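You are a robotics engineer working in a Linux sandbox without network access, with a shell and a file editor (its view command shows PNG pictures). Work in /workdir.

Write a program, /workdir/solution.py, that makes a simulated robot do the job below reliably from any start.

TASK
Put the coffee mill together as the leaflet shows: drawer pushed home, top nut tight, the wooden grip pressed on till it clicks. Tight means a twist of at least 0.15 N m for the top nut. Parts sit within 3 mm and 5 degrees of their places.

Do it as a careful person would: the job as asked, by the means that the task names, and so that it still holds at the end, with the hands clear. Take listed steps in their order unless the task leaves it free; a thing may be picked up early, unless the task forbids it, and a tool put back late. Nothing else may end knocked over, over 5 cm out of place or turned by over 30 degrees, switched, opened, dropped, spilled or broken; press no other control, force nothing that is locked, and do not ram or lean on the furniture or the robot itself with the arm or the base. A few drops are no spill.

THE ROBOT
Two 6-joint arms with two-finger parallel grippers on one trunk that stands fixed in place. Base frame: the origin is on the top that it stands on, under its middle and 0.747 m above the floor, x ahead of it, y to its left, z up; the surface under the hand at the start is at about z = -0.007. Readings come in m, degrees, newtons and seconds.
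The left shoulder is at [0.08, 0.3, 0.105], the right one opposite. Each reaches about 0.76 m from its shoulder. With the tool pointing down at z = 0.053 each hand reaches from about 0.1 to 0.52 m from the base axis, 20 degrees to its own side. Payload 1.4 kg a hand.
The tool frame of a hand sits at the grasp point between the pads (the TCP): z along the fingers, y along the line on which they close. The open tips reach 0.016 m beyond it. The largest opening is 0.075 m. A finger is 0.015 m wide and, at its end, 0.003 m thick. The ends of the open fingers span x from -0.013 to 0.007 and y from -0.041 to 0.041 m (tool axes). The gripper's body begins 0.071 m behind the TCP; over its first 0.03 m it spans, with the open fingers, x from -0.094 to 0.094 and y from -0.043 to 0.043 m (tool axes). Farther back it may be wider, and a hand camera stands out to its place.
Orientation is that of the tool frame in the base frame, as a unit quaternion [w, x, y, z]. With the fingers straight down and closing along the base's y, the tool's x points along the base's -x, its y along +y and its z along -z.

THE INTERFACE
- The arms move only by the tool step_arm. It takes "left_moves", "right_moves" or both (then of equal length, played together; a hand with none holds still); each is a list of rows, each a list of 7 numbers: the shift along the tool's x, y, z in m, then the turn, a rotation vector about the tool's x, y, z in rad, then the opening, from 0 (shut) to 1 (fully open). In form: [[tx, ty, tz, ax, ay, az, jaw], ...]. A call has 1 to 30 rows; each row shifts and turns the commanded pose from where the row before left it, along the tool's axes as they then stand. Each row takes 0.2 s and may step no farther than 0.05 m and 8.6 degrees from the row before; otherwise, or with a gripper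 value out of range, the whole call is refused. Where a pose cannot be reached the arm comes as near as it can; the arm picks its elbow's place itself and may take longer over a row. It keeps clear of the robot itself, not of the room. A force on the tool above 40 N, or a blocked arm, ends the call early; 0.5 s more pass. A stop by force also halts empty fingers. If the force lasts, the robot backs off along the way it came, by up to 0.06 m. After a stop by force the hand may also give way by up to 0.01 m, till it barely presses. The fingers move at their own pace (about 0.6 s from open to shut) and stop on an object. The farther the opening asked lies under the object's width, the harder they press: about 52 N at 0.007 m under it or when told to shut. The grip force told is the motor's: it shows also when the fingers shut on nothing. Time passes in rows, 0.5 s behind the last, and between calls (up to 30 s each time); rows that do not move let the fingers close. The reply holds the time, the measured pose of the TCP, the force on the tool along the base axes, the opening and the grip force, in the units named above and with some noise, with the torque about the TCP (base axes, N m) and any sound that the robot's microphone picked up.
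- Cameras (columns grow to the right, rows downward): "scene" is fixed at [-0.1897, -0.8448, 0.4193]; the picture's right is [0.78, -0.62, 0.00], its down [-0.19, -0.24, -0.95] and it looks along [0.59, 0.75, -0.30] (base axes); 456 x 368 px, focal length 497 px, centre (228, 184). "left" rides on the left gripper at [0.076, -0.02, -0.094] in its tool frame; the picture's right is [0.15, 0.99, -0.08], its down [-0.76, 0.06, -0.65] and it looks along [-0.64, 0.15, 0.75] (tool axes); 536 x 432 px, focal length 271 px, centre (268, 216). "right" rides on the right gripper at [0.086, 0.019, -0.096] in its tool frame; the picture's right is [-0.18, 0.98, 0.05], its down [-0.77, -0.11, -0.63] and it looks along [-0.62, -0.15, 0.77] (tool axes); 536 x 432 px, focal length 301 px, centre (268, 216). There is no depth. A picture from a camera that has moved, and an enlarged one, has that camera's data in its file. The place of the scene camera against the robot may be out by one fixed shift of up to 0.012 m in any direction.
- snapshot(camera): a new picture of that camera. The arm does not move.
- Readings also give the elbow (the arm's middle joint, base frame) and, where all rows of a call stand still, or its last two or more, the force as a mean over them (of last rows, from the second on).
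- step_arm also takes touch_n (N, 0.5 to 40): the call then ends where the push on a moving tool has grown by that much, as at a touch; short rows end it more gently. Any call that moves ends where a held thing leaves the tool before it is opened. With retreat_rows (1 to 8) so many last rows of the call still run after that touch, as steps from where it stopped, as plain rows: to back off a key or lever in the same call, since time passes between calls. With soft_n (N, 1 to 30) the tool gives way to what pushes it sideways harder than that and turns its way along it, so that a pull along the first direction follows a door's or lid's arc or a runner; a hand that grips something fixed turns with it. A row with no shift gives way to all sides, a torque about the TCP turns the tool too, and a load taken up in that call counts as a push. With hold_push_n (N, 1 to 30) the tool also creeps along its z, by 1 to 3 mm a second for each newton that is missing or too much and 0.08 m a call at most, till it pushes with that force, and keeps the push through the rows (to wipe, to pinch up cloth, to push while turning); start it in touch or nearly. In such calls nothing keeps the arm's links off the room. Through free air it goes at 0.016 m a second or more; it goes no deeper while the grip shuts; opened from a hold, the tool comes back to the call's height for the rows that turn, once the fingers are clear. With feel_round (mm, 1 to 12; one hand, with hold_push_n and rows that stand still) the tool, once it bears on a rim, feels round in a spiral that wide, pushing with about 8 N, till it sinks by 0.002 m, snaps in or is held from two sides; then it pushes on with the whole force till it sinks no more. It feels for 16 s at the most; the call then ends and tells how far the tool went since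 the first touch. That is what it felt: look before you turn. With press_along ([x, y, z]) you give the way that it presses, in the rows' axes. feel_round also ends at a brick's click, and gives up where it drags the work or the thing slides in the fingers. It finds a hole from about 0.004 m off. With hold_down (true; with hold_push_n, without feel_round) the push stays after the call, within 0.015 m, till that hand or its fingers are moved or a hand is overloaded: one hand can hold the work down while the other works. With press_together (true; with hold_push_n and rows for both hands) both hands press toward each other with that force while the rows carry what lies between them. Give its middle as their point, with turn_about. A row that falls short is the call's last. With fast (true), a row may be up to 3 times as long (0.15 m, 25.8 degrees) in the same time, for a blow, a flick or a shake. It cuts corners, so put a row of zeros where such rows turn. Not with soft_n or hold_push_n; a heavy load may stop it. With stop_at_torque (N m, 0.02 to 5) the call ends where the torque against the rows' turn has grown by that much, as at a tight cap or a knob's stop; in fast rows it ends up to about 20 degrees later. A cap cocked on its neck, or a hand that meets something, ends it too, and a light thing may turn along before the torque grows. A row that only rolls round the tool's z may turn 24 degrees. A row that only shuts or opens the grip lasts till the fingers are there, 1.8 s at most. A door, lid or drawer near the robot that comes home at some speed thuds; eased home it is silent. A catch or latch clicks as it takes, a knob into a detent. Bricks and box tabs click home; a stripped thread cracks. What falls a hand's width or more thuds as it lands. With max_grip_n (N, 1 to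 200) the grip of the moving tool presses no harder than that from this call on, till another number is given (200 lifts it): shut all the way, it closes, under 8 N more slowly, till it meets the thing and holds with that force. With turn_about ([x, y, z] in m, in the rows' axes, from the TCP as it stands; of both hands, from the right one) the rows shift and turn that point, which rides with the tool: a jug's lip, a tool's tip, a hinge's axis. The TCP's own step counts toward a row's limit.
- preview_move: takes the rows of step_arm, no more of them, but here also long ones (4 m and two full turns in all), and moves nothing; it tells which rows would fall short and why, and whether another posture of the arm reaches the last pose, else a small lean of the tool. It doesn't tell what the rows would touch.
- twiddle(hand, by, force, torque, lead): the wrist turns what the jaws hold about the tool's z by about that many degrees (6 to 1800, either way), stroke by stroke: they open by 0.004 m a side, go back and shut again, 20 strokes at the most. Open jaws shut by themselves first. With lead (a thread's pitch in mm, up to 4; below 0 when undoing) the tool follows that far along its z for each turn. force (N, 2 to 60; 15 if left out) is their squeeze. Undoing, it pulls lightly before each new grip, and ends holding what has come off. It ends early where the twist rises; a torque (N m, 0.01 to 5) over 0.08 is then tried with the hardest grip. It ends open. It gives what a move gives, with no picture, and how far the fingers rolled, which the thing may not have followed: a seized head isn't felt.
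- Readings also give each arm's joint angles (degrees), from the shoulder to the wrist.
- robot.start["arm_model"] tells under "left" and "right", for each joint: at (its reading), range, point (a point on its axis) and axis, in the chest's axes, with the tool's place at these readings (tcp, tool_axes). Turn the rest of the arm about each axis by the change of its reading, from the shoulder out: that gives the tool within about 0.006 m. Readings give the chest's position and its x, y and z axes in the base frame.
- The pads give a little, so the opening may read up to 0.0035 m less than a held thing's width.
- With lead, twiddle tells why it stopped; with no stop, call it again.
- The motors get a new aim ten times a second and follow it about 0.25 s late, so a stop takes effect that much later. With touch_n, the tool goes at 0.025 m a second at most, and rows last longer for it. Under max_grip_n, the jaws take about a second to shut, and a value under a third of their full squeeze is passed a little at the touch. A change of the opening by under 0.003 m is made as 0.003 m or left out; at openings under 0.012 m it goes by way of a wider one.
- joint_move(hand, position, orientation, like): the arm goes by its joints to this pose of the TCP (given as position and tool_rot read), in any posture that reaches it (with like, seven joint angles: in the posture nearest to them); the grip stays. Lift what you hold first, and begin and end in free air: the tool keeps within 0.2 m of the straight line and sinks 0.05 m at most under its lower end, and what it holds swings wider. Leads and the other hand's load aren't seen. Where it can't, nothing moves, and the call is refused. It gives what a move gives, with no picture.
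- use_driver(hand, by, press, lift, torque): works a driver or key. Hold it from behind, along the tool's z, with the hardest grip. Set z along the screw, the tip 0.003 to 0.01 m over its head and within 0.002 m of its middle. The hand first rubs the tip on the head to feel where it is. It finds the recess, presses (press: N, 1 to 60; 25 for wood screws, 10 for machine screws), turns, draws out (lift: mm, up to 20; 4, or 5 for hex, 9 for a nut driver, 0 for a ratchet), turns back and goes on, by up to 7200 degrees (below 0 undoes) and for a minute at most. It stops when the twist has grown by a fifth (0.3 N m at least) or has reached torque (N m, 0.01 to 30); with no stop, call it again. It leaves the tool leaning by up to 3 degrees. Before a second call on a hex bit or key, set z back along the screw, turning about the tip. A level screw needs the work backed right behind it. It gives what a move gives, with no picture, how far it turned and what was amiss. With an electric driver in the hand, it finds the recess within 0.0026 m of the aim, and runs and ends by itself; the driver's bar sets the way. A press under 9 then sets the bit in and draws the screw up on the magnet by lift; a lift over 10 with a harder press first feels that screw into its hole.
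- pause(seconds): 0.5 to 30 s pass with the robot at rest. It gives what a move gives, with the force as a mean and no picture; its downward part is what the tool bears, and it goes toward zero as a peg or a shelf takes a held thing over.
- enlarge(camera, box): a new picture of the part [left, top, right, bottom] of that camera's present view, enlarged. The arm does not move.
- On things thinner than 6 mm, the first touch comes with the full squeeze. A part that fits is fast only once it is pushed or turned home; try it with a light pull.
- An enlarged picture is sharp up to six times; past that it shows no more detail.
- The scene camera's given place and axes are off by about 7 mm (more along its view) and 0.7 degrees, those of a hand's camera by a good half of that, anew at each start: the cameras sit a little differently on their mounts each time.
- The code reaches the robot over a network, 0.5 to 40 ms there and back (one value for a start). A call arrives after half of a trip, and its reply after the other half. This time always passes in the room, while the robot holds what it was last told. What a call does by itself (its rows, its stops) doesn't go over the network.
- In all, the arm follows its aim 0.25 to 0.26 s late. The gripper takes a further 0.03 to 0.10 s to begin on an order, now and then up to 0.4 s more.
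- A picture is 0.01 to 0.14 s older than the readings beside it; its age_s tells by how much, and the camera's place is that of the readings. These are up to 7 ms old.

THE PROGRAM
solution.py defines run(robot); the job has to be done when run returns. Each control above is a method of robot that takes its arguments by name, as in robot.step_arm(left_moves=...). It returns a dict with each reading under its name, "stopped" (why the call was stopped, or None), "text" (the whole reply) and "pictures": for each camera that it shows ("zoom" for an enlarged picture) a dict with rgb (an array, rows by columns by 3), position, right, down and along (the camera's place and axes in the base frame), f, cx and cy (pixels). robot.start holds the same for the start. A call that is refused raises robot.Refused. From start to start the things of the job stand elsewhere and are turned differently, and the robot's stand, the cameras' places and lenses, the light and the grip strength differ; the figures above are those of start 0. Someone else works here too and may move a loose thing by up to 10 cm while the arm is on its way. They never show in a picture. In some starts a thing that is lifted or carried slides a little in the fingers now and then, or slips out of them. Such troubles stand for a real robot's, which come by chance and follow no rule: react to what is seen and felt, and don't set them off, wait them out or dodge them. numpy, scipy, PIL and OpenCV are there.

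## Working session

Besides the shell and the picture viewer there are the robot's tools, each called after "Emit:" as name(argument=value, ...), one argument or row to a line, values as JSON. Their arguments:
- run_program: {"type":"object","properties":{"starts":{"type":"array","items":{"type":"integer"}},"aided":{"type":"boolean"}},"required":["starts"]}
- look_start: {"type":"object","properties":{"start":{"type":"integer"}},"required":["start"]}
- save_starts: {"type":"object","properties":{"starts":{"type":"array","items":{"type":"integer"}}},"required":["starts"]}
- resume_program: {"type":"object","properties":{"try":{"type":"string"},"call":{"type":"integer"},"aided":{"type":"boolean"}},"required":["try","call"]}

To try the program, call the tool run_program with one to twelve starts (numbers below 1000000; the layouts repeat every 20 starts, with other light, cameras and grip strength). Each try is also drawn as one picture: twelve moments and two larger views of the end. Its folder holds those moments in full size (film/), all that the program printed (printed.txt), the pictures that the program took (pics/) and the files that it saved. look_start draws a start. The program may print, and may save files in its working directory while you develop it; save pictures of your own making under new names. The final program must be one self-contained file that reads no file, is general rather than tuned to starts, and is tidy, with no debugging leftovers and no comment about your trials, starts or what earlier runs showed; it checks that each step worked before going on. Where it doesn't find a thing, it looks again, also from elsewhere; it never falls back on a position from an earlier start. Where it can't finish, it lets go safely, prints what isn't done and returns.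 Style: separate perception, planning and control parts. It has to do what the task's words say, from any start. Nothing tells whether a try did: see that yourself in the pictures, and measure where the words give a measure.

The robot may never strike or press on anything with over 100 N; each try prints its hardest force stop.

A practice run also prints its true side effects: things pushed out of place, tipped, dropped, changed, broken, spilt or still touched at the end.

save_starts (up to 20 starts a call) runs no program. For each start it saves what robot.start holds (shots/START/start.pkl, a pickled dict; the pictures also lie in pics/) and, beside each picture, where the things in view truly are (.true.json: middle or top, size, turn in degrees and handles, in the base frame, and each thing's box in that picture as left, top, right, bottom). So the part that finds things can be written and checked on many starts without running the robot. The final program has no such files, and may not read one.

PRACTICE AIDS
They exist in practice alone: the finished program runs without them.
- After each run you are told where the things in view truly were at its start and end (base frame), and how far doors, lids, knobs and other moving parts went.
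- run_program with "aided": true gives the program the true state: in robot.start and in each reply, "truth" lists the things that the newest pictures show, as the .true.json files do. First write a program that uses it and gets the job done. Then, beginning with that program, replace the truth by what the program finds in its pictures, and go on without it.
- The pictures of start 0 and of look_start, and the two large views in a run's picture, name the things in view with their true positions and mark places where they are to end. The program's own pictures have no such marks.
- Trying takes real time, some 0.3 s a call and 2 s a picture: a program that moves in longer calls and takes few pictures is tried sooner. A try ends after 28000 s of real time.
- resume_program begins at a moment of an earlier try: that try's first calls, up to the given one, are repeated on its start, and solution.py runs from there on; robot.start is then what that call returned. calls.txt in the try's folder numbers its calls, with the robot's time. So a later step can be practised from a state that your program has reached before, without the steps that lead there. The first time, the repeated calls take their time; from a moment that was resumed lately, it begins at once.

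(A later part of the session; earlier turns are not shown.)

```bash
cd /workdir && cat src/30_calibration.py src/32_fit.py src/40_scene.py
```

```text
# ---------------------------------------------------------------------------
# Perception: pictures and self-calibration
# ---------------------------------------------------------------------------

SAG = np.array([0, 0.04, 0.04, 0.33, 1.1, 1.5]) * DEG  # per N m of gravity torque
BACKLASH = np.array([0.17, 0.03, 0.03, 0.04, 0.06, 0.06]) * DEG
JOINT_NOISE = np.array([0.08, 0.04, 0.04, 0.05, 0.06, 0.06]) * DEG
ERROR_SPREAD = np.tile(np.r_[np.array([0.7, 0.5, 0.5, 2, 2, 2]) * DEG,  # joint offsets
                             [4 * MM] * 3, [0.4 * DEG] * 3,  # camera mount
                             [4 * MM] * 3, np.array([0.4, 0.4, 0.01]) * DEG], 2)  # arm base
ERRORS = len(ERROR_SPREAD)


@dataclass
class Calibration:
    """What turns an arm's motor readings into the true poses of its tool and camera."""
    side: str
    told_base: np.ndarray
    told_mount: np.ndarray
    errors: np.ndarray = field(default_factory=lambda: np.zeros(ERRORS // 2))

    @property
    def mount(self):
        return self.told_mount @ from_twist(self.errors[6:12])

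    @property
    def base(self):
        return self.told_base @ from_twist(self.errors[12:])

    def joints(self, read, play):
        return read + self.errors[:6] + SAG * gravity_torques(read) - BACKLASH * play


class View:
    """One hand camera picture, with the arm's state when it was taken."""

    def __init__(self, picture, calibration, read, play, gap):
        self.rgb = np.ascontiguousarray(picture["rgb"])
        self.f = picture["f"]
        self.centre = np.array([picture["cx"], picture["cy"]]) - 0.5
        self.size = np.array(self.rgb.shape[1::-1])
        self.side, self.calibration = calibration.side, calibration
        self.read, self.play, self.gap = read.copy(), play.copy(), gap
        self.cache = {}
        self.locate()

    def locate(self, joint_error=0.0):
        self.q = self.calibration.joints(self.read, self.play) + joint_error
        self.tool = self.calibration.base @ tool_pose(self.q)
        self.pose = self.tool @ self.calibration.mount

    def project(self, points):
        """Pixels and depths of base-frame points."""
        local = apply(inverse(self.pose), points)
        return local[..., :2] / np.maximum(local[..., 2:], 1e-3) * self.f + self.centre, local[..., 2]

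    def contains(self, pixels, margin=0):
        return np.all((pixels >= margin) & (pixels <= self.size - 1 - margin), -1)

    def open_area(self, margin=8 * MM):
        """Mask of the pixels that the camera's own gripper doesn't cover."""
        mask = np.full(self.rgb.shape[:2], 255, np.uint8)
        for body in gripper_bodies(self.tool, self.gap)[:3]:
            pixels, _ = self.project(apply(body.pose, np.vstack([s.corners for s in body.shape.solids])))
            hull = cv2.convexHull(np.clip(pixels, -2e4, 2e4).astype(np.int32))
            cv2.fillConvexPoly(mask, hull, 0)
            cv2.polylines(mask, [hull], True, 0, max(1, int(2 * margin / 0.12 * self.f)))
        return mask


def find_features(view):
    """Viewing rays (camera axes, z = 1) and descriptors of a picture's SIFT points."""
    grey = cv2.cvtColor(view.rgb, cv2.COLOR_RGB2GRAY)
    sift = cv2.SIFT_create(900, contrastThreshold=0.02, enable_precise_upscale=True)
    points, descriptors = sift.detectAndCompute(grey, view.open_area())
    if len(points) < 5:
        return np.zeros((0, 3)), np.zeros((0, 128), np.float32)
    rays = (np.array([p.pt for p in points]) - view.centre) / view.f
    return np.c_[rays, np.ones(len(rays))], np.sqrt(descriptors / descriptors.sum(1, keepdims=True))


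def match_features(descriptors):
    """Index pairs of distinctive mutual matches, counted through all pictures."""
    first = np.cumsum([0] + [len(d) for d in descriptors])
    pairs = [np.zeros((0, 2), int)]
    for i, j in itertools.combinations(range(len(descriptors)), 2):
        if len(descriptors[i]) and len(descriptors[j]):
            distance = 1 - descriptors[i] @ descriptors[j].T
            rows, best = np.arange(len(distance)), distance.argmin(1)
            mutual, nearest = distance.argmin(0)[best] == rows, distance[rows, best]
            distance[rows, best] = 1
            good = mutual & (nearest < 0.62 * distance.min(1))
            if good.sum() >= 8:
                pairs.append(np.c_[rows[good] + first[i], best[good] + first[j]])
    return np.vstack(pairs)


def camera_jacobians(views):
    """Each camera's shift and turn (base axes) per calibration error of the two arms."""
    out = np.zeros((len(views), 6, 2, ERRORS // 2))
    for row, view in zip(out, views):
        reach = apply(inverse(view.calibration.base), view.pose[:3, 3])
        by_base = np.eye(6)
        by_base[:3, 3:] = np.cross(np.eye(3), reach).T
        row[:, list(SIDES).index(view.side)] = np.c_[jacobian(view.q, reach), np.kron(np.eye(2), view.pose[:3, :3]),
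                                                     by_base]
    return out.reshape(-1, 6, ERRORS)


def set_errors(views, errors, joint_errors):
    for view, joint_error in zip(views, joint_errors):
        view.calibration.errors = errors.reshape(2, -1)[list(SIDES).index(view.side)].copy()
        view.locate(joint_error)
    return np.array([view.pose for view in views])


def align_rays(views, errors, owner, rays, pairs, tolerances):
    """Adjusts the errors till matched rays meet; also returns the matches that do."""
    prior = 1 / ERROR_SPREAD ** 2
    i, j = owner[pairs.T]
    for tolerance in tolerances:
        poses = set_errors(views, errors, np.zeros((len(views), 6)))
        world = unit(np.einsum("nij,nj->ni", poses[owner, :3, :3], rays))
        a, b = world[pairs.T]
        base = poses[j, :3, 3] - poses[i, :3, 3]
        normal = np.cross(a, b)
        size = np.hypot(norm(np.cross(base, a), axis=1), norm(np.cross(base, b), axis=1)) + 0.02
        miss = (base * normal).sum(1) / size
        depth = np.stack([(np.cross(base, r) * normal).sum(1) for r in (a, b)]) / ((normal ** 2).sum(1) + 1e-9)
        ahead = (depth.min(0) > 0.08) | ((a * b).sum(1) > 0.99)
        moves = camera_jacobians(views)
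        slope = (np.einsum("ni,nij->nj", np.c_[-normal, np.cross(a, np.cross(b, base))], moves[i])
                 + np.einsum("ni,nij->nj", np.c_[normal, np.cross(b, np.cross(base, a))], moves[j])) / size[:, None]
        weight = 0.1 * ahead / (tolerance * (1 + (miss / tolerance) ** 2)) ** 2
        errors = errors - np.linalg.solve(slope.T * weight @ slope + np.diag(prior),
                                          slope.T @ (weight * miss) + prior * errors)
    return errors, pairs[ahead & (np.abs(miss) < 1.5 * tolerance)]


def triangulate(poses, owner, rays, pairs):
    """Joins matches into points; returns them, the features that see them and each one's point."""
    graph = sparse.coo_matrix((np.ones(len(pairs)), tuple(pairs.T)), (len(rays), len(rays)))
    track = connected_components(graph, directed=False)[1]
    world = unit(np.einsum("nij,nj->ni", poses[owner, :3, :3], rays))
    points, features, index = [], [], []
    for label in np.flatnonzero(np.bincount(track) >= 3):
        seen = np.flatnonzero(track == label)
        while len(set(owner[seen])) >= 3:
            origins = poses[owner[seen], :3, 3]
            across = np.eye(3) - world[seen, :, None] * world[seen, None, :]
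            if np.linalg.eigvalsh(across.mean(0))[0] < 0.002:
                break
            point = np.linalg.solve(across.sum(0), np.einsum("nij,nj->i", across, origins))
            miss = norm(unit(point - origins) - world[seen], axis=1)
            if miss.max() < 0.02:
                features += list(seen)
                index += [len(points)] * len(seen)
                points.append(point)
                break
            seen = np.delete(seen, miss.argmax())
    return np.array(points).reshape(-1, 3), np.array(features, int), np.array(index, int)


def adjust_bundle(views, errors, points, owner, rays, index):
    """Refines errors, each picture's joints and the points together; returns the sound points."""
    count, rows = len(views), np.arange(2 * len(rays)).reshape(-1, 2, 1)
    state = np.r_[errors, np.zeros(6 * count)]
    prior = 1 / np.r_[ERROR_SPREAD, np.tile(JOINT_NOISE, count)] ** 2
    focal = np.array([min(view.f, 600) for view in views])[owner]

    def blocks(values, columns, width):
        where = [a.ravel() for a in np.broadcast_arrays(rows, columns[:, None, :])]
        return sparse.csr_matrix((values.ravel(), where), (rows.size, width))

    for tolerance in (3, 2, 1.4, 1, 0.7, 0.5, 0.5, 0.5):
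        poses = set_errors(views, state[:ERRORS], state[ERRORS:].reshape(-1, 6))[owner]
        reach = points[index] - poses[:, :3, 3]
        local = np.einsum("nji,nj->ni", poses[:, :3, :3], reach)
        seen = local[:, :2] / local[:, 2:]
        pixels_off = norm(seen - rays[:, :2], axis=1) * focal
        weight = focal / tolerance / np.hypot(1, pixels_off / tolerance)
        by_point = np.swapaxes(poses[:, :3, :2] - poses[:, :3, 2:3] * seen[:, None, :], 1, 2)
        by_point *= (weight / local[:, 2])[:, None, None]
        by_errors = np.concatenate([-by_point, np.cross(by_point, reach[:, None])], 2) @ camera_jacobians(views)[owner]
        by_joints = by_errors.reshape(len(rays), 2, 2, -1)[..., :6].sum(2)
        columns = np.c_[np.tile(np.arange(ERRORS), (len(rays), 1)), ERRORS + 6 * owner[:, None] + np.arange(6)]
        a = blocks(np.concatenate([by_errors, by_joints], 2), columns, len(state))
        b = blocks(by_point, 3 * index[:, None] + np.arange(3), points.size)
        miss = ((seen - rays[:, :2]) * weight[:, None]).ravel()
        firmness = np.tile(np.eye(3), (len(points), 1, 1))
        np.add.at(firmness, index, np.swapaxes(by_point, 1, 2) @ by_point)
        spread = np.linalg.inv(firmness)
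        loose = sparse.bsr_matrix((spread, np.arange(len(points)), np.arange(len(points) + 1)))
        link = (b.T @ a).toarray()
        step = -np.linalg.solve((a.T @ a).toarray() + np.diag(prior) - link.T @ (loose @ link),
                                a.T @ miss + prior * state - link.T @ (loose @ (b.T @ miss)))
        points = points - (loose @ (b.T @ miss + link @ step)).reshape(-1, 3)
        state = state + step
    set_errors(views, state[:ERRORS], state[ERRORS:].reshape(-1, 6))
    dbg("bundle", len(points), "px", np.median(pixels_off), "noise", state[ERRORS:].reshape(-1, 6).std(0) / DEG)  #DBG
    sound = np.bincount(index, pixels_off < 1.2, len(points)) >= 3
    return points[sound & (np.trace(spread, axis1=1, axis2=2) < (5 * MM) ** 2)]


def calibrate(views):
    """Finds both arms' joint offsets and camera mounts from overlapping pictures.

    Returns the points of the room that were triangulated on the way.
    """
    for view in views:
        if "features" not in view.cache:
            view.cache["features"] = find_features(view)
    rays, descriptors = zip(*(view.cache["features"] for view in views))
    owner = np.repeat(np.arange(len(views)), [len(r) for r in rays])
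    rays = np.vstack(rays)
    errors, pairs = align_rays(views, np.zeros(ERRORS), owner, rays, match_features(descriptors),
                               np.geomspace(0.06, 0.004, 20))
    points, features, index = triangulate(np.array([view.pose for view in views]), owner, rays, pairs)
    if len(points) < 30:
        raise Trouble("too little texture in view to calibrate the arms")
    return adjust_bundle(views, errors, points, owner[features], rays[features], index)
# ---------------------------------------------------------------------------
# Perception: fitting shape models to the edges in pictures
# ---------------------------------------------------------------------------

def spread(across, up, tip, yaw):
    """Standard deviations of a pose, from mm and degrees."""
    return np.array([across * MM, across * MM, up * MM, tip * DEG, tip * DEG, yaw * DEG])


CAMERA_SPREAD = spread(0.8, 0.8, 0.12, 0.12)


def sample(image, pixels):
    """The image's values at (rows, columns, 2) pixel positions; zero outside it."""
    return cv2.remap(image, pixels.astype(np.float32), None, cv2.INTER_LINEAR)


def gradients(view):
    """The picture's gradient tensor (xx, xy, yy) over brightness and colour, in units of its grain."""
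    if "gradients" not in view.cache:
        red, green, blue = np.log(view.rgb.astype(np.float32) + 25).transpose(2, 0, 1)
        tensor = 0
        for channel, blur, floor in (((red + green + blue) / 3, 0.8, 0.0045), (red - blue, 1.1, 0.003),
                                     (green - (red + blue) / 2, 1.1, 0.002)):
            smooth = cv2.GaussianBlur(channel, (0, 0), blur)
            dx, dy = (cv2.Scharr(smooth, cv2.CV_32F, k, 1 - k, scale=1 / 32) for k in (1, 0))
            grain = max(1.3 * float(np.percentile(np.hypot(dx, dy)[::3, ::3], 30)), floor)
            tensor = tensor + np.dstack([dx * dx, dx * dy, dy * dy]) / grain ** 2
        view.cache["gradients"] = tensor
    return view.cache["gradients"]


def edge_strength(view, pixels, normals):
    """How clearly the picture changes across, and not along, an edge."""
    xx, xy, yy = sample(gradients(view), pixels).transpose(2, 0, 1)
    nx, ny = normals.T[:, :, None].astype(np.float32)
    across = np.maximum(xx * nx * nx + 2 * xy * nx * ny + yy * ny * ny, 0)
    return np.maximum(np.sqrt(across) - 1.5 * np.sqrt(np.maximum(xx + yy - across, 0)) - 1, 0)


@dataclass
class Outline:
    """The visible edge samples of one body in one picture."""
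    rows: np.ndarray
    points: np.ndarray
    pixels: np.ndarray
    normals: np.ndarray
    slopes: np.ndarray  # pixels along the normal per metre that the point moves
    weights: np.ndarray


def outline(body, view, blockers=(), limit=400):
    edges = body.shape.edges
    sight = apply(inverse(body.pose), view.pose[:3, 3]) / body.scale - edges[:, :3]
    first, second = (np.einsum("ij,ij->i", edges[:, k:k + 3], sight) > 0 for k in (6, 9))
    rows = np.flatnonzero((first != second) | (first & second & (edges[:, 12] > 0)))
    edges, rim = edges[rows], (first != second)[rows]
    outward = unit(edges[:, 6:9] + edges[:, 9:12])
    sideways = unit(np.cross(edges[:, 3:6], sight[rows]))
    outward[rim] = (sideways * np.sign((sideways * outward).sum(1, keepdims=True)))[rim]
    points = apply(body.pose, (edges[:, :3] + edges[:, 13:] * outward) * body.scale)
    pixels, depth = view.project(points)
    keep = np.flatnonzero(view.contains(pixels, 3) & (depth > 0.02))
    keep = keep[::1 + len(keep) // (2 * limit)]
    for blocker in (body, *(b for b in blockers if b is not body)):
        probes = points[keep] + 0.3 * MM * outward[keep] @ body.pose[:3, :3].T
        keep = keep[~blocker.hides(probes, view.pose[:3, 3])]
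    points, pixels = points[keep], pixels[keep]
    ahead, _ = view.project(points + 1e-4 * edges[keep, 3:6] @ body.pose[:3, :3].T)
    normals = unit(ahead - pixels)[:, ::-1] * [1, -1]
    local = np.c_[normals * view.f, -((pixels - view.centre) * normals).sum(1)] / depth[keep, None]
    weights = np.where(rim, 1.0, np.where(edges[:, 13] > 0, 0.15, 0.7))[keep]
    return Outline(rows[keep], points, pixels, normals, local @ view.pose[:3, :3].T, weights)


@dataclass(eq=False)
class Freedom:
    """Bodies or views that may move together, about a pivot, within a spread (base axes)."""
    members: list
    spread: np.ndarray
    pivot: np.ndarray = None

    def __post_init__(self):
        self.pivot = np.array(self.members[0].pose[:3, 3] if self.pivot is None else self.pivot)

    def move(self, twist):
        motion = shift(self.pivot) @ from_twist(twist) @ shift(-self.pivot)
        self.pivot = self.pivot + twist[:3]
        for member in self.members:
            member.pose = motion @ member.pose


def camera_freedoms(views, size=CAMERA_SPREAD):
    """One freedom for each standpoint from which the views were taken."""
    groups = {}
    for view in views:
        groups.setdefault((view.side, view.read.tobytes()), []).append(view)
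    return [Freedom(group, size) for group in groups.values()]


class Fit:
    """Moves bodies and cameras within their freedoms till the models' edges lie on the pictures'."""

    def __init__(self, bodies, views, freedoms, blockers=(), scale_spread=0.0):
        self.bodies, self.views, self.freedoms, self.blockers = bodies, views, freedoms, list(blockers)
        self.spread = np.concatenate([f.spread for f in freedoms] + [[scale_spread]])
        self.state = np.zeros(len(self.spread))  # in units of the spread
        self.variance = np.eye(len(self.spread))
        self.random = np.random.default_rng(0)

    def run(self, search=True):
        if search:
            self.measure(None)
            self.move(self.search())
        for tolerances in ((4, 3, 2, 2), (1.5, 1, 1, 1)):
            self.measure(3 * tolerances[0])
            self.move(self.settle(tolerances))
        dbg_fit(self)  #DBG
        return self

    def measure(self, reach):
        """Reads the edge strength along each sample's normal, and how each freedom moves the sample."""
        self.outlines, slopes = [], []
        for view in self.views:
            hand = gripper_bodies(view.pose @ inverse(view.calibration.mount), view.gap)[:3]
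            for body in self.bodies:
                line = outline(body, view, self.bodies + self.blockers + [b for b in hand if b.shape is not body.shape])
                columns = [np.c_[line.slopes, np.cross(line.points - f.pivot, line.slopes)]
                           * ((body in f.members) - (view in f.members)) for f in self.freedoms]
                growth = (line.slopes * (line.points - body.pose[:3, 3])).sum(1, keepdims=True)
                if len(line.points):
                    self.outlines.append((body, view, line))
                    slopes.append(np.hstack(columns + [growth]) * self.spread)
        if not slopes:
            raise Trouble("the thing looked for isn't in view")
        self.slopes = np.vstack(slopes)
        self.weights = np.concatenate([line.weights for _, _, line in self.outlines])
        per_metre = np.concatenate([norm(line.slopes, axis=1) for _, _, line in self.outlines])
        self.blur = np.hypot(0.6, 0.17 * MM * per_metre)  # pixels by which a right match may be off
        wanted = 2.7 * np.percentile(norm(self.slopes, axis=1), 90) if reach is None else reach * self.blur.max()
        self.reach = int(np.clip(wanted, 4, 110))
        steps = np.arange(-self.reach, self.reach + 1)[:, None]
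        self.strength = np.vstack([edge_strength(view, line.pixels[:, None] + steps * line.normals[:, None],
                                                 line.normals) for _, view, line in self.outlines])

    def search(self):
        """A particle search over all freedoms, from coarse to fine."""
        pick = np.sort(self.random.permutation(len(self.slopes))[:450])
        slopes, strength = self.slopes[pick].astype(np.float32), self.strength[pick]
        merit = strength / (strength + 3) * self.weights[pick, None].astype(np.float32)
        blur = self.blur[pick]
        values, axes = np.linalg.eigh((slopes / blur[:, None]).T @ (slopes / blur[:, None]) / len(pick))
        particles = self.random.normal(size=(900, len(self.state))) * self.random.uniform(0.2, 1.3, (900, 1))
        start = (np.arange(len(pick)) * merit.shape[1]).astype(np.int32)
        for width in np.geomspace(max(0.45 * np.sqrt(values.sum()), 1.5), 1.2, 9):
            field_ = np.zeros_like(merit)
            sizes = np.round(width * blur).astype(int)
            for size in np.unique(sizes):
                wide = ndimage.maximum_filter1d(merit[sizes == size], size + 1, axis=1)
                field_[sizes == size] = ndimage.uniform_filter1d(wide, 2 * size + 1, axis=1)
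            field_[:, [0, -1]] = field_.mean(1, keepdims=True)
            at = np.clip(particles.astype(np.float32) @ slopes.T + (self.reach + 0.5), 0, 2 * self.reach)
            score = 160 * field_.ravel()[at.astype(np.int32) + start].mean(1) - 0.5 * (particles ** 2).sum(1)
            best = particles[np.argsort(-score)[:40]]
            jitter = np.minimum(0.35, 0.45 * width / np.sqrt(np.maximum(values, 1e-9)))
            noise = self.random.normal(size=(560, len(jitter))) * self.random.uniform(0.2, 1, (560, 1)) * jitter
            particles = np.vstack([best, best[(40 * self.random.random(560) ** 2).astype(int)] + noise @ axes.T])
            particles -= particles @ axes[:, values < 1e-3] @ axes[:, values < 1e-3].T
        return best[0]

    def settle(self, tolerances):
        """Robust least squares on the nearest clear edge of each sample."""
        left, here, right = self.strength[:, :-2], self.strength[:, 1:-1], self.strength[:, 2:]
        merit = np.where((here > left) & (here >= right), here / (here + 3), 0)
        offsets = np.arange(1 - self.reach, self.reach) + np.clip(
            0.5 * (right - left) / np.maximum(2 * here - left - right, 1e-6), -0.5, 0.5)
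        rows, step = np.arange(len(merit)), np.zeros(len(self.state))
        for tolerance in tolerances:
            miss = (offsets - (self.slopes @ step)[:, None]) / (tolerance * self.blur[:, None])
            likely = merit / (1 + 0.5 * miss ** 2) ** 2
            best = likely.argmax(1)
            weight = 0.5 * self.weights * likely[rows, best] / (tolerance * self.blur) ** 2
            self.variance = np.linalg.inv(self.slopes.T * weight @ self.slopes + np.eye(len(step)))
            step = self.variance @ (self.slopes.T @ (weight * offsets[rows, best]) - self.state)
        self.misses = offsets[rows, best] - self.slopes @ step
        self.hits = np.minimum(2 * merit[rows, best], 1) * (np.abs(self.misses) < 1.6 * self.blur)
        return step

    def move(self, step):
        self.state += step
        change = step * self.spread
        for k, freedom in enumerate(self.freedoms):
            freedom.move(change[6 * k:6 * k + 6])
        for body in self.bodies:
            body.scale *= 1 + change[-1]

    def support(self, body=None, views=None):
        """The share of a body's visible edges that the pictures confirm."""
        chosen = np.concatenate([np.full(len(line.points), body in (None, b) and (views is None or v in views))
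                                 for b, v, line in self.outlines])
        return (self.hits * self.weights)[chosen].sum() / (self.weights[chosen].sum() + 4)
# ---------------------------------------------------------------------------
# Perception: the scene
# ---------------------------------------------------------------------------

def settled(body):
    """The body's pose, raised or lowered till it rests on the table."""
    edges = body.shape.edges
    return lifted(body.pose, -(apply(body.pose, edges[:, :3] * body.scale)[:, 2] - edges[:, 13] * body.scale).min())


class Scene:
    """Where the parts are, in a frame whose z = 0 is the table."""

    def __init__(self):
        self.parts = {}
        self.room = None

    def level(self, views, calibrations):
        """Fits the table's plane and the parts' common scale, and makes that plane z = 0."""
        bodies = [body for name, body in self.parts.items() if name != "shaft"]
        height = np.median([(body.pose - settled(body))[2, 3] for body in bodies])
        table = Body(None, shift([0.3, 0, height]))
        for body in bodies:
            body.pose = lifted(settled(body), height)
        freedoms = [Freedom([table, *bodies], spread(0, 2, 0.6, 0))] + [Freedom([b], spread(1.5, 0, 0, 1.5)) for b in bodies]
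        for _ in range(2):
            Fit(bodies, views, freedoms, scale_spread=0.015).run(search=False)
        change = shift([0.3, 0, 0]) @ inverse(table.pose)
        for thing in (*self.parts.values(), *views):
            thing.pose = change @ thing.pose
        for calibration in calibrations:
            calibration.told_base = change @ calibration.told_base
        self.parts["shaft"].scale = bodies[0].scale
        dbg("level", to_twist(table.pose)[2:] / [MM, DEG, DEG, DEG], "scale %.4f" % bodies[0].scale)  #DBG
        return change
```

```bash
cd /workdir && cat src/48_grasps.py src/50_planning.py src/60_control.py
```

```text
# ---------------------------------------------------------------------------
# Planning: grasps and places
# ---------------------------------------------------------------------------

PAD = np.array([0, 0, 9 * MM])  # the middle of the fingertips' pads, in the tool frame
ALL_ROUND = np.arange(0, 360, 15) * DEG
PITCHES = np.arange(-30, 36, 5) * DEG
SEATED = {"shaft": 62, "ring": 90, "hopper": 90, "lid": 145.2, "collar": 167.2, "crank": 180, "nut": 191}  # mm up
SEAT_TOP, SHAFT_LENGTH, CRANK_RADIUS = 103, 140, 80.2  # mm
DRAWER_HOME, DRAWER_LENGTH = np.array([0, -53, 13]), 96.8  # mm


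def pinch(point, yaw, pitch):
    """Tool poses whose pads are over a point and whose tips reach down to it.

    The camera side faces `yaw`, and a positive pitch lowers it.
    """
    below_pad = np.maximum(5.8 * np.sin(pitch), -3 * np.sin(pitch)) * MM + 7 * MM * np.cos(pitch)
    return lifted(shift(point) @ turn(2, yaw) @ turn(1, pitch) @ turn(0, np.pi), below_pad) @ shift(-PAD)


@dataclass
class Grasps:
    """Ways to take a part: tool poses in the part's frame, and what each one costs."""
    tools: np.ndarray
    costs: np.ndarray
    width: float


def grasps_for(name, body):
    def family(point, width, yaws=ALL_ROUND, pitches=PITCHES, best=10 * DEG):
        yaw, pitch = (a.ravel() for a in np.meshgrid(yaws, pitches))
        return Grasps(pinch(np.array(point) * MM * body.scale, yaw, pitch), np.abs(pitch - best) / (30 * DEG),
                      width * MM * body.scale)

    both_ways = np.array([0, np.pi])
    if name == "mill":
        return family((0, 0, 92), 58.6, ALL_ROUND[np.abs(np.cos(ALL_ROUND)) > 0.4], best=0)
    if name == "drawer":
        return family((0, 14, 12), 56.8, both_ways + np.pi / 2, best=25 * DEG)
    if name == "shaft":
        return family((0, 0, 92), 9.6, pitches=np.arange(-30, 61, 10) * DEG, best=30 * DEG)
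    if name == "hopper":
        rim = family((0, 41.7, 49), 2, both_ways, best=20 * DEG)
        return Grasps((turn(2, ALL_ROUND)[:, None] @ rim.tools).reshape(-1, 4, 4), np.tile(rim.costs, len(ALL_ROUND)),
                      rim.width)
    if name == "crank":
        return family((24, 0, 1.5), 11, both_ways, best=20 * DEG)
    if name == "grip":
        lying = family((0, 0, 0), 26, heading(body.pose[:3, 2]) + both_ways, best=-25 * DEG)
        lying.tools[:, :3, 3] += body.point((0, 0, 22)) - apply(lying.tools, PAD)
        return Grasps(inverse(body.pose) @ lying.tools, lying.costs, lying.width)
    floor, width = {"ring": (12.5, 41.2), "lid": (10.5, 22.8), "collar": (2, 28), "nut": (5, 23.4)}[name]
    return family((0, 0, floor), width, best=20 * DEG)


def opening_for(width):
    return min(width + 18 * MM, FULL_GAP)


def hover_height(body, tool):
    """How far above a grasp the fingers are well clear of the part."""
    return np.maximum(body.skin()[:, 2].max() + 25 * MM - apply(tool, PAD)[..., 2], 45 * MM)


def stacked(mill, heights, yaws=ALL_ROUND):
    """Poses on the mill's axis: for each yaw, one at each of the heights (mm)."""
    return mill.pose @ turn(2, yaws)[:, None] @ lifted(np.eye(4), np.array(heights) * MM * mill.scale)


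@dataclass
class Transfer:
    """Which arm takes a part, how, and through which poses the part comes to its place."""
    arm: object
    grasp: np.ndarray
    width: float
    stations: np.ndarray
    cost: float
# ---------------------------------------------------------------------------
# Planning: clearance, routes and viewpoints
# ---------------------------------------------------------------------------

FINGER_POINTS = np.array([(x, y, z) for z in (16, 9, 2, -11, -22, -34, -46)
                          for x in np.linspace(7, np.interp(-z, (-16, 11, 34, 46), (-3, -28, -58, -94)), 2 + (16 - z) // 15)
                          for y in (0, np.interp(-z, (-16, 11, 46), (3, 6, 21)))]) * MM
HAND_BALLS = np.array([(x, y, -70, 22) for x in (-84, -58, -32, -6) for y in (-45, -15, 15, 45)]
                      + [(-44, 0, z, 37) for z in (-110, -145, -180)] + [(-82, 0, -100, 26), (10, 0, -118, 14),
                                                                         (45, 0, -113, 16)]) * MM
TRUNK_BALLS = np.array([(-0.12 * z, 0, z, 0.058) for z in np.arange(0, 0.7, 0.05)])
FAR = 0.06  # clearances beyond this count as this


def joint_room(q):
    """How far the joints stay from their limits; negative or NaN where they can't get there."""
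    return np.minimum(q - JOINT_MIN, JOINT_MAX - q).min(-1)


def arm_balls(arm, q):
    """Centres and radii of balls that cover an arm, but for its fingers."""
    joints = apply(arm.calibration.base, arm_points(q))
    shares = [(0, s) for s in (0.4, 0.6, 0.8)] + [(1, s) for s in np.linspace(0, 1, 6)] + [(2, 0.6)]
    links = np.stack([joints[..., k, :] * (1 - s) + joints[..., k + 1, :] * s for k, s in shares], -2)
    wrist_motor = joints[..., 3:, :] - 0.065 * (turn(2, q[..., 0]) @ turn(1, q[..., 1:4].sum(-1)))[..., None, :3, 0]
    camera = apply(arm.calibration.mount, [0, 0, -13 * MM])
    hand = apply(arm.pose_at(q), np.vstack([HAND_BALLS[:, :3], camera]))
    return (np.concatenate([links, wrist_motor, hand], -2),
            np.r_[np.full(len(shares), 0.05), 0.048, HAND_BALLS[:, 3], 0.023])


def finger_points(gap):
    one = FINGER_POINTS + [0, gap / 2, 0]
    return np.vstack([one, one * [1, -1, 1]])


def nearest(bodies, points, radii=0.0):
    """For each row of points (or balls), the least distance to any of the bodies."""
    radii = np.broadcast_to(radii, points.shape[:-1])
    out = np.full(points.shape[:-1], FAR)
    for body in bodies:
        corners = body.corners()
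        beyond = np.maximum(corners.min(0) - points, points - corners.max(0)).max(-1)
        near = beyond - radii < np.minimum(out.min(-1, keepdims=True), FAR / 2)
        if near.any():
            out[near] = np.minimum(out[near], body.distance(points[near]) - radii[near])
    return out.min(-1)


class Planner:
    """Finds postures and routes that keep an arm clear of everything."""

    def __init__(self, scene, arms):
        self.scene, self.arms = scene, list(arms)
        self.random = np.random.default_rng(1)
        postures = self.random.uniform(np.array([-110, -45, 30, 10, -75, -110]) * DEG,
                                       np.array([110, 60, 140, 82, 75, 110]) * DEG, (150000, 6))
        tools = tool_pose(postures)
        sound = (tools[:, 2, 2] < -0.2) & (np.abs(tools[:, 2, 3] - 0.12) < 0.18) & (norm(tools[:, :2, 3], axis=1) > 0.16)
        self.postures, self.tools = postures[sound], tools[sound]

    def clearance(self, arm, q, gap=None, load=None, touching=(), alone=False, table=True, without=None):
        """Least distance of the arm from all else, for each posture.

        `load` is a body posed in the tool frame. The fingers and the load may meet the bodies in
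        `touching`, and the table unless `table` is set. `alone` leaves the other arm out.
        """
        tools = arm.pose_at(q)
        centres, radii = arm_balls(arm, q)
        tips = apply(tools, finger_points(arm.gap if gap is None else gap))
        if load is not None:
            tips = np.concatenate([tips, apply(tools, load.skin())], -2)
        points, sizes = np.concatenate([centres, tips], -2), np.r_[radii, np.zeros(tips.shape[-2])]
        bodies = [body for body in self.scene.parts.values() if body not in (arm.load, without)]
        out = np.minimum(nearest(bodies, centres, radii), nearest([b for b in bodies if b not in touching], tips))
        heights = points[..., 2] + (0 if table else 8 * MM * (sizes == 0))
        out = np.minimum(out, (np.minimum(self.scene.room.distance(points), heights) - sizes).min(-1))
        balls = [TRUNK_BALLS, [(*arm.calibration.base[:2, 3], z, 0.065) for z in (0.03, 0.11)]]
        for other in self.arms:
            if other is not arm and not alone:
                fingers = apply(other.tool, finger_points(other.gap))[::3]
                balls += [np.c_[arm_balls(other, other.q)], np.c_[fingers, np.full(len(fingers), 4 * MM)]]
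        balls, moving = np.vstack(balls), np.r_[3:len(radii), len(radii):len(sizes):3]
        apart = cdist(points[:, moving].reshape(-1, 3), balls[:, :3]) - balls[:, 3]
        out = np.minimum(out, (apart.min(1).reshape(len(q), -1) - sizes[moving]).min(1))
        folded = norm(points[:, moving[8:], None] - centres[:, None, :3], axis=-1) - sizes[moving[8:], None] - radii[0]
        return np.minimum(out, folded.min((1, 2)))

    def route(self, arm, goal, margin=18 * MM):
        """Joint waypoints to a posture; near its two ends the route may be as tight as they are."""
        load = None if arm.load is None else arm.load.at(arm.hold)
        ends = np.array([arm.q, goal])
        tight = self.clearance(arm, ends, load=load) - 1.5 * MM
        weights = np.array([1, 1, 1, 0.6, 0.5, 0.3])

        def free(a, b):
            q = np.linspace(a, b, 2 + int(norm((b - a) * weights) / (2 * DEG)))
            need = np.minimum(margin, (tight + 0.06 * norm((q[:, None] - ends) * weights, axis=-1)).min(1))
            return all(np.all(self.clearance(arm, q[k::4], load=load) >= need[k::4]) for k in (0, 2, 1, 3) if k < len(q))

        if free(*ends):
            return [goal]
        raised = arm.joints_at(lifted(arm.pose_at(ends)[:, None], np.array([0.04, 0.09, 0.15]))).reshape(-1, 6)
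        nodes = np.vstack([ends, raised[np.isfinite(raised).all(1)]])
        known = {}
        for scatter in (0.15, 0.3, 0.5, 0.8):
            fresh = (ends[0] + self.random.uniform(-0.1, 1.1, (120, 1)) * (ends[1] - ends[0])
                     + self.random.normal(size=(120, 6)) * scatter - np.array([0, 0.5, 0.3, 0, 0, 0]) * scatter)
            nodes = np.vstack([nodes, fresh])
            nodes[2:] = np.clip(nodes[2:], JOINT_MIN + 5 * DEG, JOINT_MAX - 5 * DEG)
            costs = cdist(nodes * weights, nodes * weights) + 0.05
            shut = self.clearance(arm, nodes, load=load) < np.r_[-1, -1, np.full(len(nodes) - 2, margin)]
            costs[shut] = costs[:, shut] = 0
            for _ in range(120):
                for (i, j), is_free in known.items():
                    costs[i, j] = costs[j, i] = costs[i, j] * is_free
                before = dijkstra(costs, indices=1, return_predecessors=True)[1]
                if before[0] < 0:
                    break
                chain = [0]
                while chain[-1] != 1:
                    chain.append(before[chain[-1]])
                for pair in itertools.pairwise(chain):
                    if pair not in known:
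                        known[pair] = free(*nodes[list(pair)])
                if all(known[pair] for pair in itertools.pairwise(chain)):
                    return list(nodes[chain[1:]])
        raise Trouble(f"no free way for the {arm.side} arm")

    def viewpoint(self, arm, points, distance, elevation, merit=None, blockers=(), keep_off=()):
        """A free posture from which the hand's camera sees the points.

        `merit` rates the directions from the points to the camera; `keep_off` lists points to stay away from.
        """
        cameras = arm.calibration.base @ self.tools @ arm.calibration.mount
        middle = np.mean(points, axis=0)
        local, offset = apply(inverse(cameras), middle), cameras[:, :3, 3] - middle
        across, down = (local[:, :2] / np.maximum(local[:, 2:], 1e-6)).T
        score = (-((norm(offset, axis=1) - distance) / 0.08) ** 2
                 - ((np.arcsin(unit(offset)[:, 2]) - elevation) / (18 * DEG)) ** 2
                 - 0.3 * norm(self.postures - arm.q, axis=1) + (merit(unit(offset)) if merit else 0))
        score[(np.abs(across) > 0.55) | (down < -0.45) | (down > 0)] = -np.inf
        for batch in np.argsort(-score)[:min(600, np.isfinite(score).sum() // 20 * 20)].reshape(-1, 20):
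            good = self.clearance(arm, self.postures[batch]) > 22 * MM
            if len(keep_off):
                centres, radii = arm_balls(arm, self.postures[batch])
                good &= (cdist(centres.reshape(-1, 3), keep_off).min(1).reshape(20, -1) - radii).min(1) > 0.08
            for k in batch[good]:
                hidden = np.any([body.hides(points, cameras[k, :3, 3]) for body in blockers], axis=0)
                if np.mean(hidden) < 0.2:
                    return self.postures[k]
        raise Trouble(f"no place for the {arm.side} camera to look from")

    def transfer(self, body, grasps, ways, way_costs=0.0, touching=(), arms=None):
        """The best arm, grasp and way, or None. A way lists the part's poses from free air to its place."""
        found = []
        for arm in arms or self.arms:
            takes = body.pose @ grasps.tools
            takes = arm.joints_at(np.stack([takes, lifted(takes, hover_height(body, takes))]))
            puts = arm.joints_at(ways[:, :, None] @ grasps.tools)
            room = np.minimum(joint_room(takes).min(0), joint_room(puts).min(1))
            costs = np.where(room > 5 * DEG, grasps.costs + np.reshape(way_costs, (-1, 1))
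                             + np.maximum(1 - room / (16 * DEG), 0) * 2.5, np.inf)
            live = np.isfinite(costs).any(0)
            if live.any() and arm.load is not body:
                space = np.min([self.clearance(arm, q[live], opening_for(grasps.width), alone=True, table=False)
                                for q in takes], axis=0)
                costs[:, live] += np.where(space > 2 * MM, np.maximum(1 - space / (8 * MM), 0) * 3, np.inf)
            for k in np.argsort(costs, axis=None)[:min(80, np.isfinite(costs).sum())]:
                way, grasp = np.unravel_index(k, costs.shape)
                load = body.at(inverse(grasps.tools[grasp]))
                if self.clearance(arm, puts[way, :, grasp], grasps.width + 8 * MM, load, touching, alone=True,
                                  table=False, without=body).min() > 3 * MM:
                    found.append(Transfer(arm, grasps.tools[grasp], grasps.width, ways[way], costs[way, grasp]))
                    break
        return min(found, key=lambda transfer: transfer.cost, default=None)
# ---------------------------------------------------------------------------
# Control
#
# A joint only moves once its aim is a dead band ahead of it, so every aim is
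# led by that much in the sense in which the joint has to go.
# ---------------------------------------------------------------------------

DEAD_BAND = np.array([0.45, 0.72, 0.7, 0.72, 0.75, 0.55]) * DEG + BACKLASH
STIFFNESS = np.array([80.0, 80.0, 80.0, 15.0, 15.0, 15.0])  # N m per radian
ROW_SHIFT, ROW_TURN, ROWS_PER_CALL = 0.048, 8.3 * DEG, 30


def read_pose(side, reply):
    pose = shift(reply[f"{side}_position"])
    pose[:3, :3] = Rotation.from_quat(np.roll(reply[f"{side}_tool_rot"], -1)).as_matrix()
    return pose


def read_joints(side, reply):
    sense = -SIDES[side]
    told = (np.delete(reply[f"{side}_joint angles"], 2) - [0, 0, 0, 0, 90, 0]) * [sense, 1, 1, 1, sense, sense] * DEG
    solved = joints_for(inverse(ARM_BASES[side]) @ read_pose(side, reply))
    return (told + solved) / 2 if np.all(np.abs(told - solved) < DEG) else told


def told_camera_pose(picture):
    pose = shift(picture["position"])
    axes = np.column_stack([picture[key] for key in ("right", "down", "along")])
    pose[:3, :3] = Rotation.from_matrix(axes).as_matrix()
    return pose


def paced(start, end, speed):
    """Joint angles, one set per row, that ease from start to end at a share of the top speed."""
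    poses = tool_pose(np.linspace(start, end, 9))
    steps = np.array([to_twist(step) for step in inverse(poses[:-1]) @ poses[1:]])
    rows = 8 * max(norm(steps[:, :3], axis=1).max() / ROW_SHIFT, norm(steps[:, 3:], axis=1).max() / ROW_TURN)
    share = np.linspace(0, 1, int(1.5 * rows / speed) + 3)[1:, None]
    return start + (end - start) * share ** 2 * (3 - 2 * share)


class Arm:
    """What the program knows of one arm: where it is and what it was last told."""

    def __init__(self, side, start):
        self.side = side
        mount = inverse(read_pose(side, start)) @ told_camera_pose(start["pictures"][side])
        self.calibration = Calibration(side, ARM_BASES[side], mount)
        self.read = read_joints(side, start)
        self.play = np.zeros(6)  # on which side of its backlash each joint rests
        self.sense = np.zeros(6)  # on which side of its dead band each aim lies
        self.lag = np.zeros(6)  # how far something keeps the joints from their goal
        self.strain = np.zeros(6)  # extra lead that makes the tool push
        self.gap = self.opening = start[f"{side}_grip_width"]
        self.load, self.hold = None, None  # the held body and its pose in the tool frame

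    @property
    def q(self):
        return self.calibration.joints(self.read, self.play)

    @property
    def tool(self):
        return self.pose_at(self.q)

    @property
    def goal(self):
        return self.pose_at(self.q + self.lag)

    def pose_at(self, q):
        return self.calibration.base @ tool_pose(q)

    def joints_at(self, pose):
        return joints_for(inverse(self.calibration.base) @ pose)

    def strain_for(self, q, point, force, torque=(0, 0, 0)):
        """The lead with which the tool exerts a force and a torque at a point."""
        base = self.calibration.base
        wrench = np.r_[np.asarray(force) @ base[:3, :3], np.asarray(torque) @ base[:3, :3]]
        return jacobian(q, apply(inverse(base), point)).T @ wrench / STIFFNESS

    def rows(self, path, strain):
        """The rows that lead the joints along a path, while the strain goes over to the given one."""
        goal, offset = self.q + self.lag, self.calibration.joints(self.read, 0) - self.read
        aims = [goal - offset + self.sense * DEAD_BAND + self.strain]
        for q, extra in zip(path, np.linspace(self.strain, strain, len(path) + 1)[1:]):
            self.sense = np.clip(self.sense + (q - goal) / (0.12 * DEG), -1, 1)
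            goal, offset = q, self.calibration.joints(q - offset, 0) - (q - offset)
            aims.append(goal - offset + self.sense * DEAD_BAND + extra)
        self.strain = strain + np.zeros(6)
        rows = []
        for before, after in itertools.pairwise(tool_pose(np.array(aims))):
            twist = to_twist(inverse(before) @ after)
            pieces = 1 + int(max(norm(twist[:3]) / ROW_SHIFT, norm(twist[3:]) / ROW_TURN))
            for a, b in itertools.pairwise([before, *between(before, after, pieces)]):
                rows.append([*to_twist(inverse(a) @ b).tolist(), self.jaw])
        return rows

    @property
    def jaw(self):
        return float(np.clip(self.opening / FULL_GAP, 0, 1))

    def update(self, reply, path=None, contact=True):
        """Takes in new readings. In free air, where the arm came to rest counts as its goal."""
        goal = self.q + self.lag if path is None else path[-1]
        read = read_joints(self.side, reply)
        moved = np.abs(read - self.read) > 0.12 * DEG
        if path is not None:
            moved |= np.ptp(path, axis=0) > DEG
        self.play = np.where(moved, self.sense, self.play)
        self.read, self.gap = read, reply[f"{self.side}_grip_width"]
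        self.lag = goal - self.q if contact else np.zeros(6)
        if self.load is not None:
            self.load.pose = self.tool @ self.hold


class Rig:
    """The robot's two arms and hand cameras."""

    def __init__(self, robot):
        self.robot = robot
        self.arms = {side: Arm(side, robot.start) for side in SIDES}
        self.reply = robot.start

    def other(self, arm):
        return next(a for a in self.arms.values() if a is not arm)

    def drive(self, paths, contact=False, strain=None, **options):
        """Plays one joint path per arm; all other motions come down to this."""
        rows = {arm: arm.rows(path, arm.strain if strain is None else strain) for arm, path in paths.items()}
        count = max(map(len, rows.values()))
        for arm, some in rows.items():
            some += [[0.0] * 6 + [arm.jaw]] * (count - len(some))
        for first in range(0, count, ROWS_PER_CALL):
            moves = {f"{arm.side}_moves": some[first:first + ROWS_PER_CALL] for arm, some in rows.items()}
            self.reply = self.robot.step_arm(**moves, **options)
            if self.reply["stopped"]:
                break
        for arm in self.arms.values():
            arm.update(self.reply, paths.get(arm), (contact or arm not in paths) and not self.reply["stopped"])
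        dbg_state(self, paths)  #DBG
        if self.reply["stopped"]:
            raise Trouble(f"an arm was stopped: {self.reply['stopped']}")

    def travel(self, arm, waypoints, speed=0.9):
        """Goes through free air by way of some joint waypoints."""
        self.drive({arm: np.vstack([paced(a, b, speed) for a, b in itertools.pairwise([arm.q, *waypoints])])})
        if norm(arm.tool[:3, 3] - arm.pose_at(waypoints[-1])[:3, 3]) > 0.03:
            raise Trouble(f"the {arm.side} arm didn't get where it was sent")

    def slide(self, arm, pose, step=6 * MM, **options):
        """Moves the tool straight to a pose, by so much a row."""
        twist = to_twist(inverse(arm.goal) @ pose)
        path = arm.joints_at(between(arm.goal, pose, 1 + int(max(norm(twist[:3]), 0.08 * norm(twist[3:])) / step)))
        if not np.all((path > JOINT_MIN) & (path < JOINT_MAX)):
            raise Trouble(f"a pose is out of the {arm.side} arm's reach")
        self.drive({arm: path}, **options)

    def trim(self, arm, pose, point, tolerance, tries=8):
        """Nudges as few joints as will do, till a point on the tool and its turn are within tolerance."""
        rider = apply(inverse(pose), point)
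        for count in range(tries):
            here = apply(arm.tool, rider)
            miss = np.r_[point - here, to_twist(pose @ inverse(arm.tool))[3:]] / tolerance
            dbg("trim", count, miss * tolerance / [MM, MM, MM, DEG, DEG, DEG], level=2)  #DBG
            if np.abs(miss).max() < 1:
                return
            slopes = jacobian(arm.q, apply(inverse(arm.calibration.base), here)) / tolerance[:, None]
            choices = []
            for chosen in list(itertools.product((0, 1), repeat=6))[1:]:
                nudge = np.linalg.lstsq(slopes * chosen, miss, rcond=1e-6)[0]
                scatter = np.where(nudge * arm.sense > 0, 0.1, 0.2) * DEG * chosen
                choices.append((norm(miss - slopes @ nudge) ** 2 + norm(slopes * scatter) ** 2, nudge))
            self.drive({arm: (arm.q + min(choices, key=lambda choice: choice[0])[1])[None]})

    def relax(self, arm):
        """Takes the aim back to where the arm is, so that it pushes on nothing."""
        arm.strain, arm.sense, arm.lag = arm.strain + arm.sense * DEAD_BAND + arm.lag, np.zeros(6), np.zeros(6)
        self.drive({arm: np.array([arm.q] * 2)}, strain=0)

    def set_gap(self, arm, opening, **options):
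        arm.opening = opening
        self.drive({arm: np.array([arm.q + arm.lag] * 3)}, contact=True, **options)

    def look(self, arm, points=None):
        """A picture from a hand's camera; with points, an enlarged one of just those."""
        state = arm.calibration, arm.read, arm.play, arm.gap
        if points is None:
            return View(self.robot.snapshot(camera=arm.side)["pictures"][arm.side], *state)
        whole = View(self.robot.start["pictures"][arm.side], *state)
        pixels = np.clip(whole.project(points)[0], 0, whole.size)
        half = whole.size * np.clip((np.ptp(pixels, axis=0) / whole.size).max() * 1.1 + 0.04, 1 / 6, 1) / 2
        middle = np.clip((pixels.min(0) + pixels.max(0)) / 2, half, whole.size - half)
        box = np.r_[middle - half, middle + half].round().astype(int).tolist()
        return View(self.robot.enlarge(camera=arm.side, box=box)["pictures"]["zoom"], *state)
```

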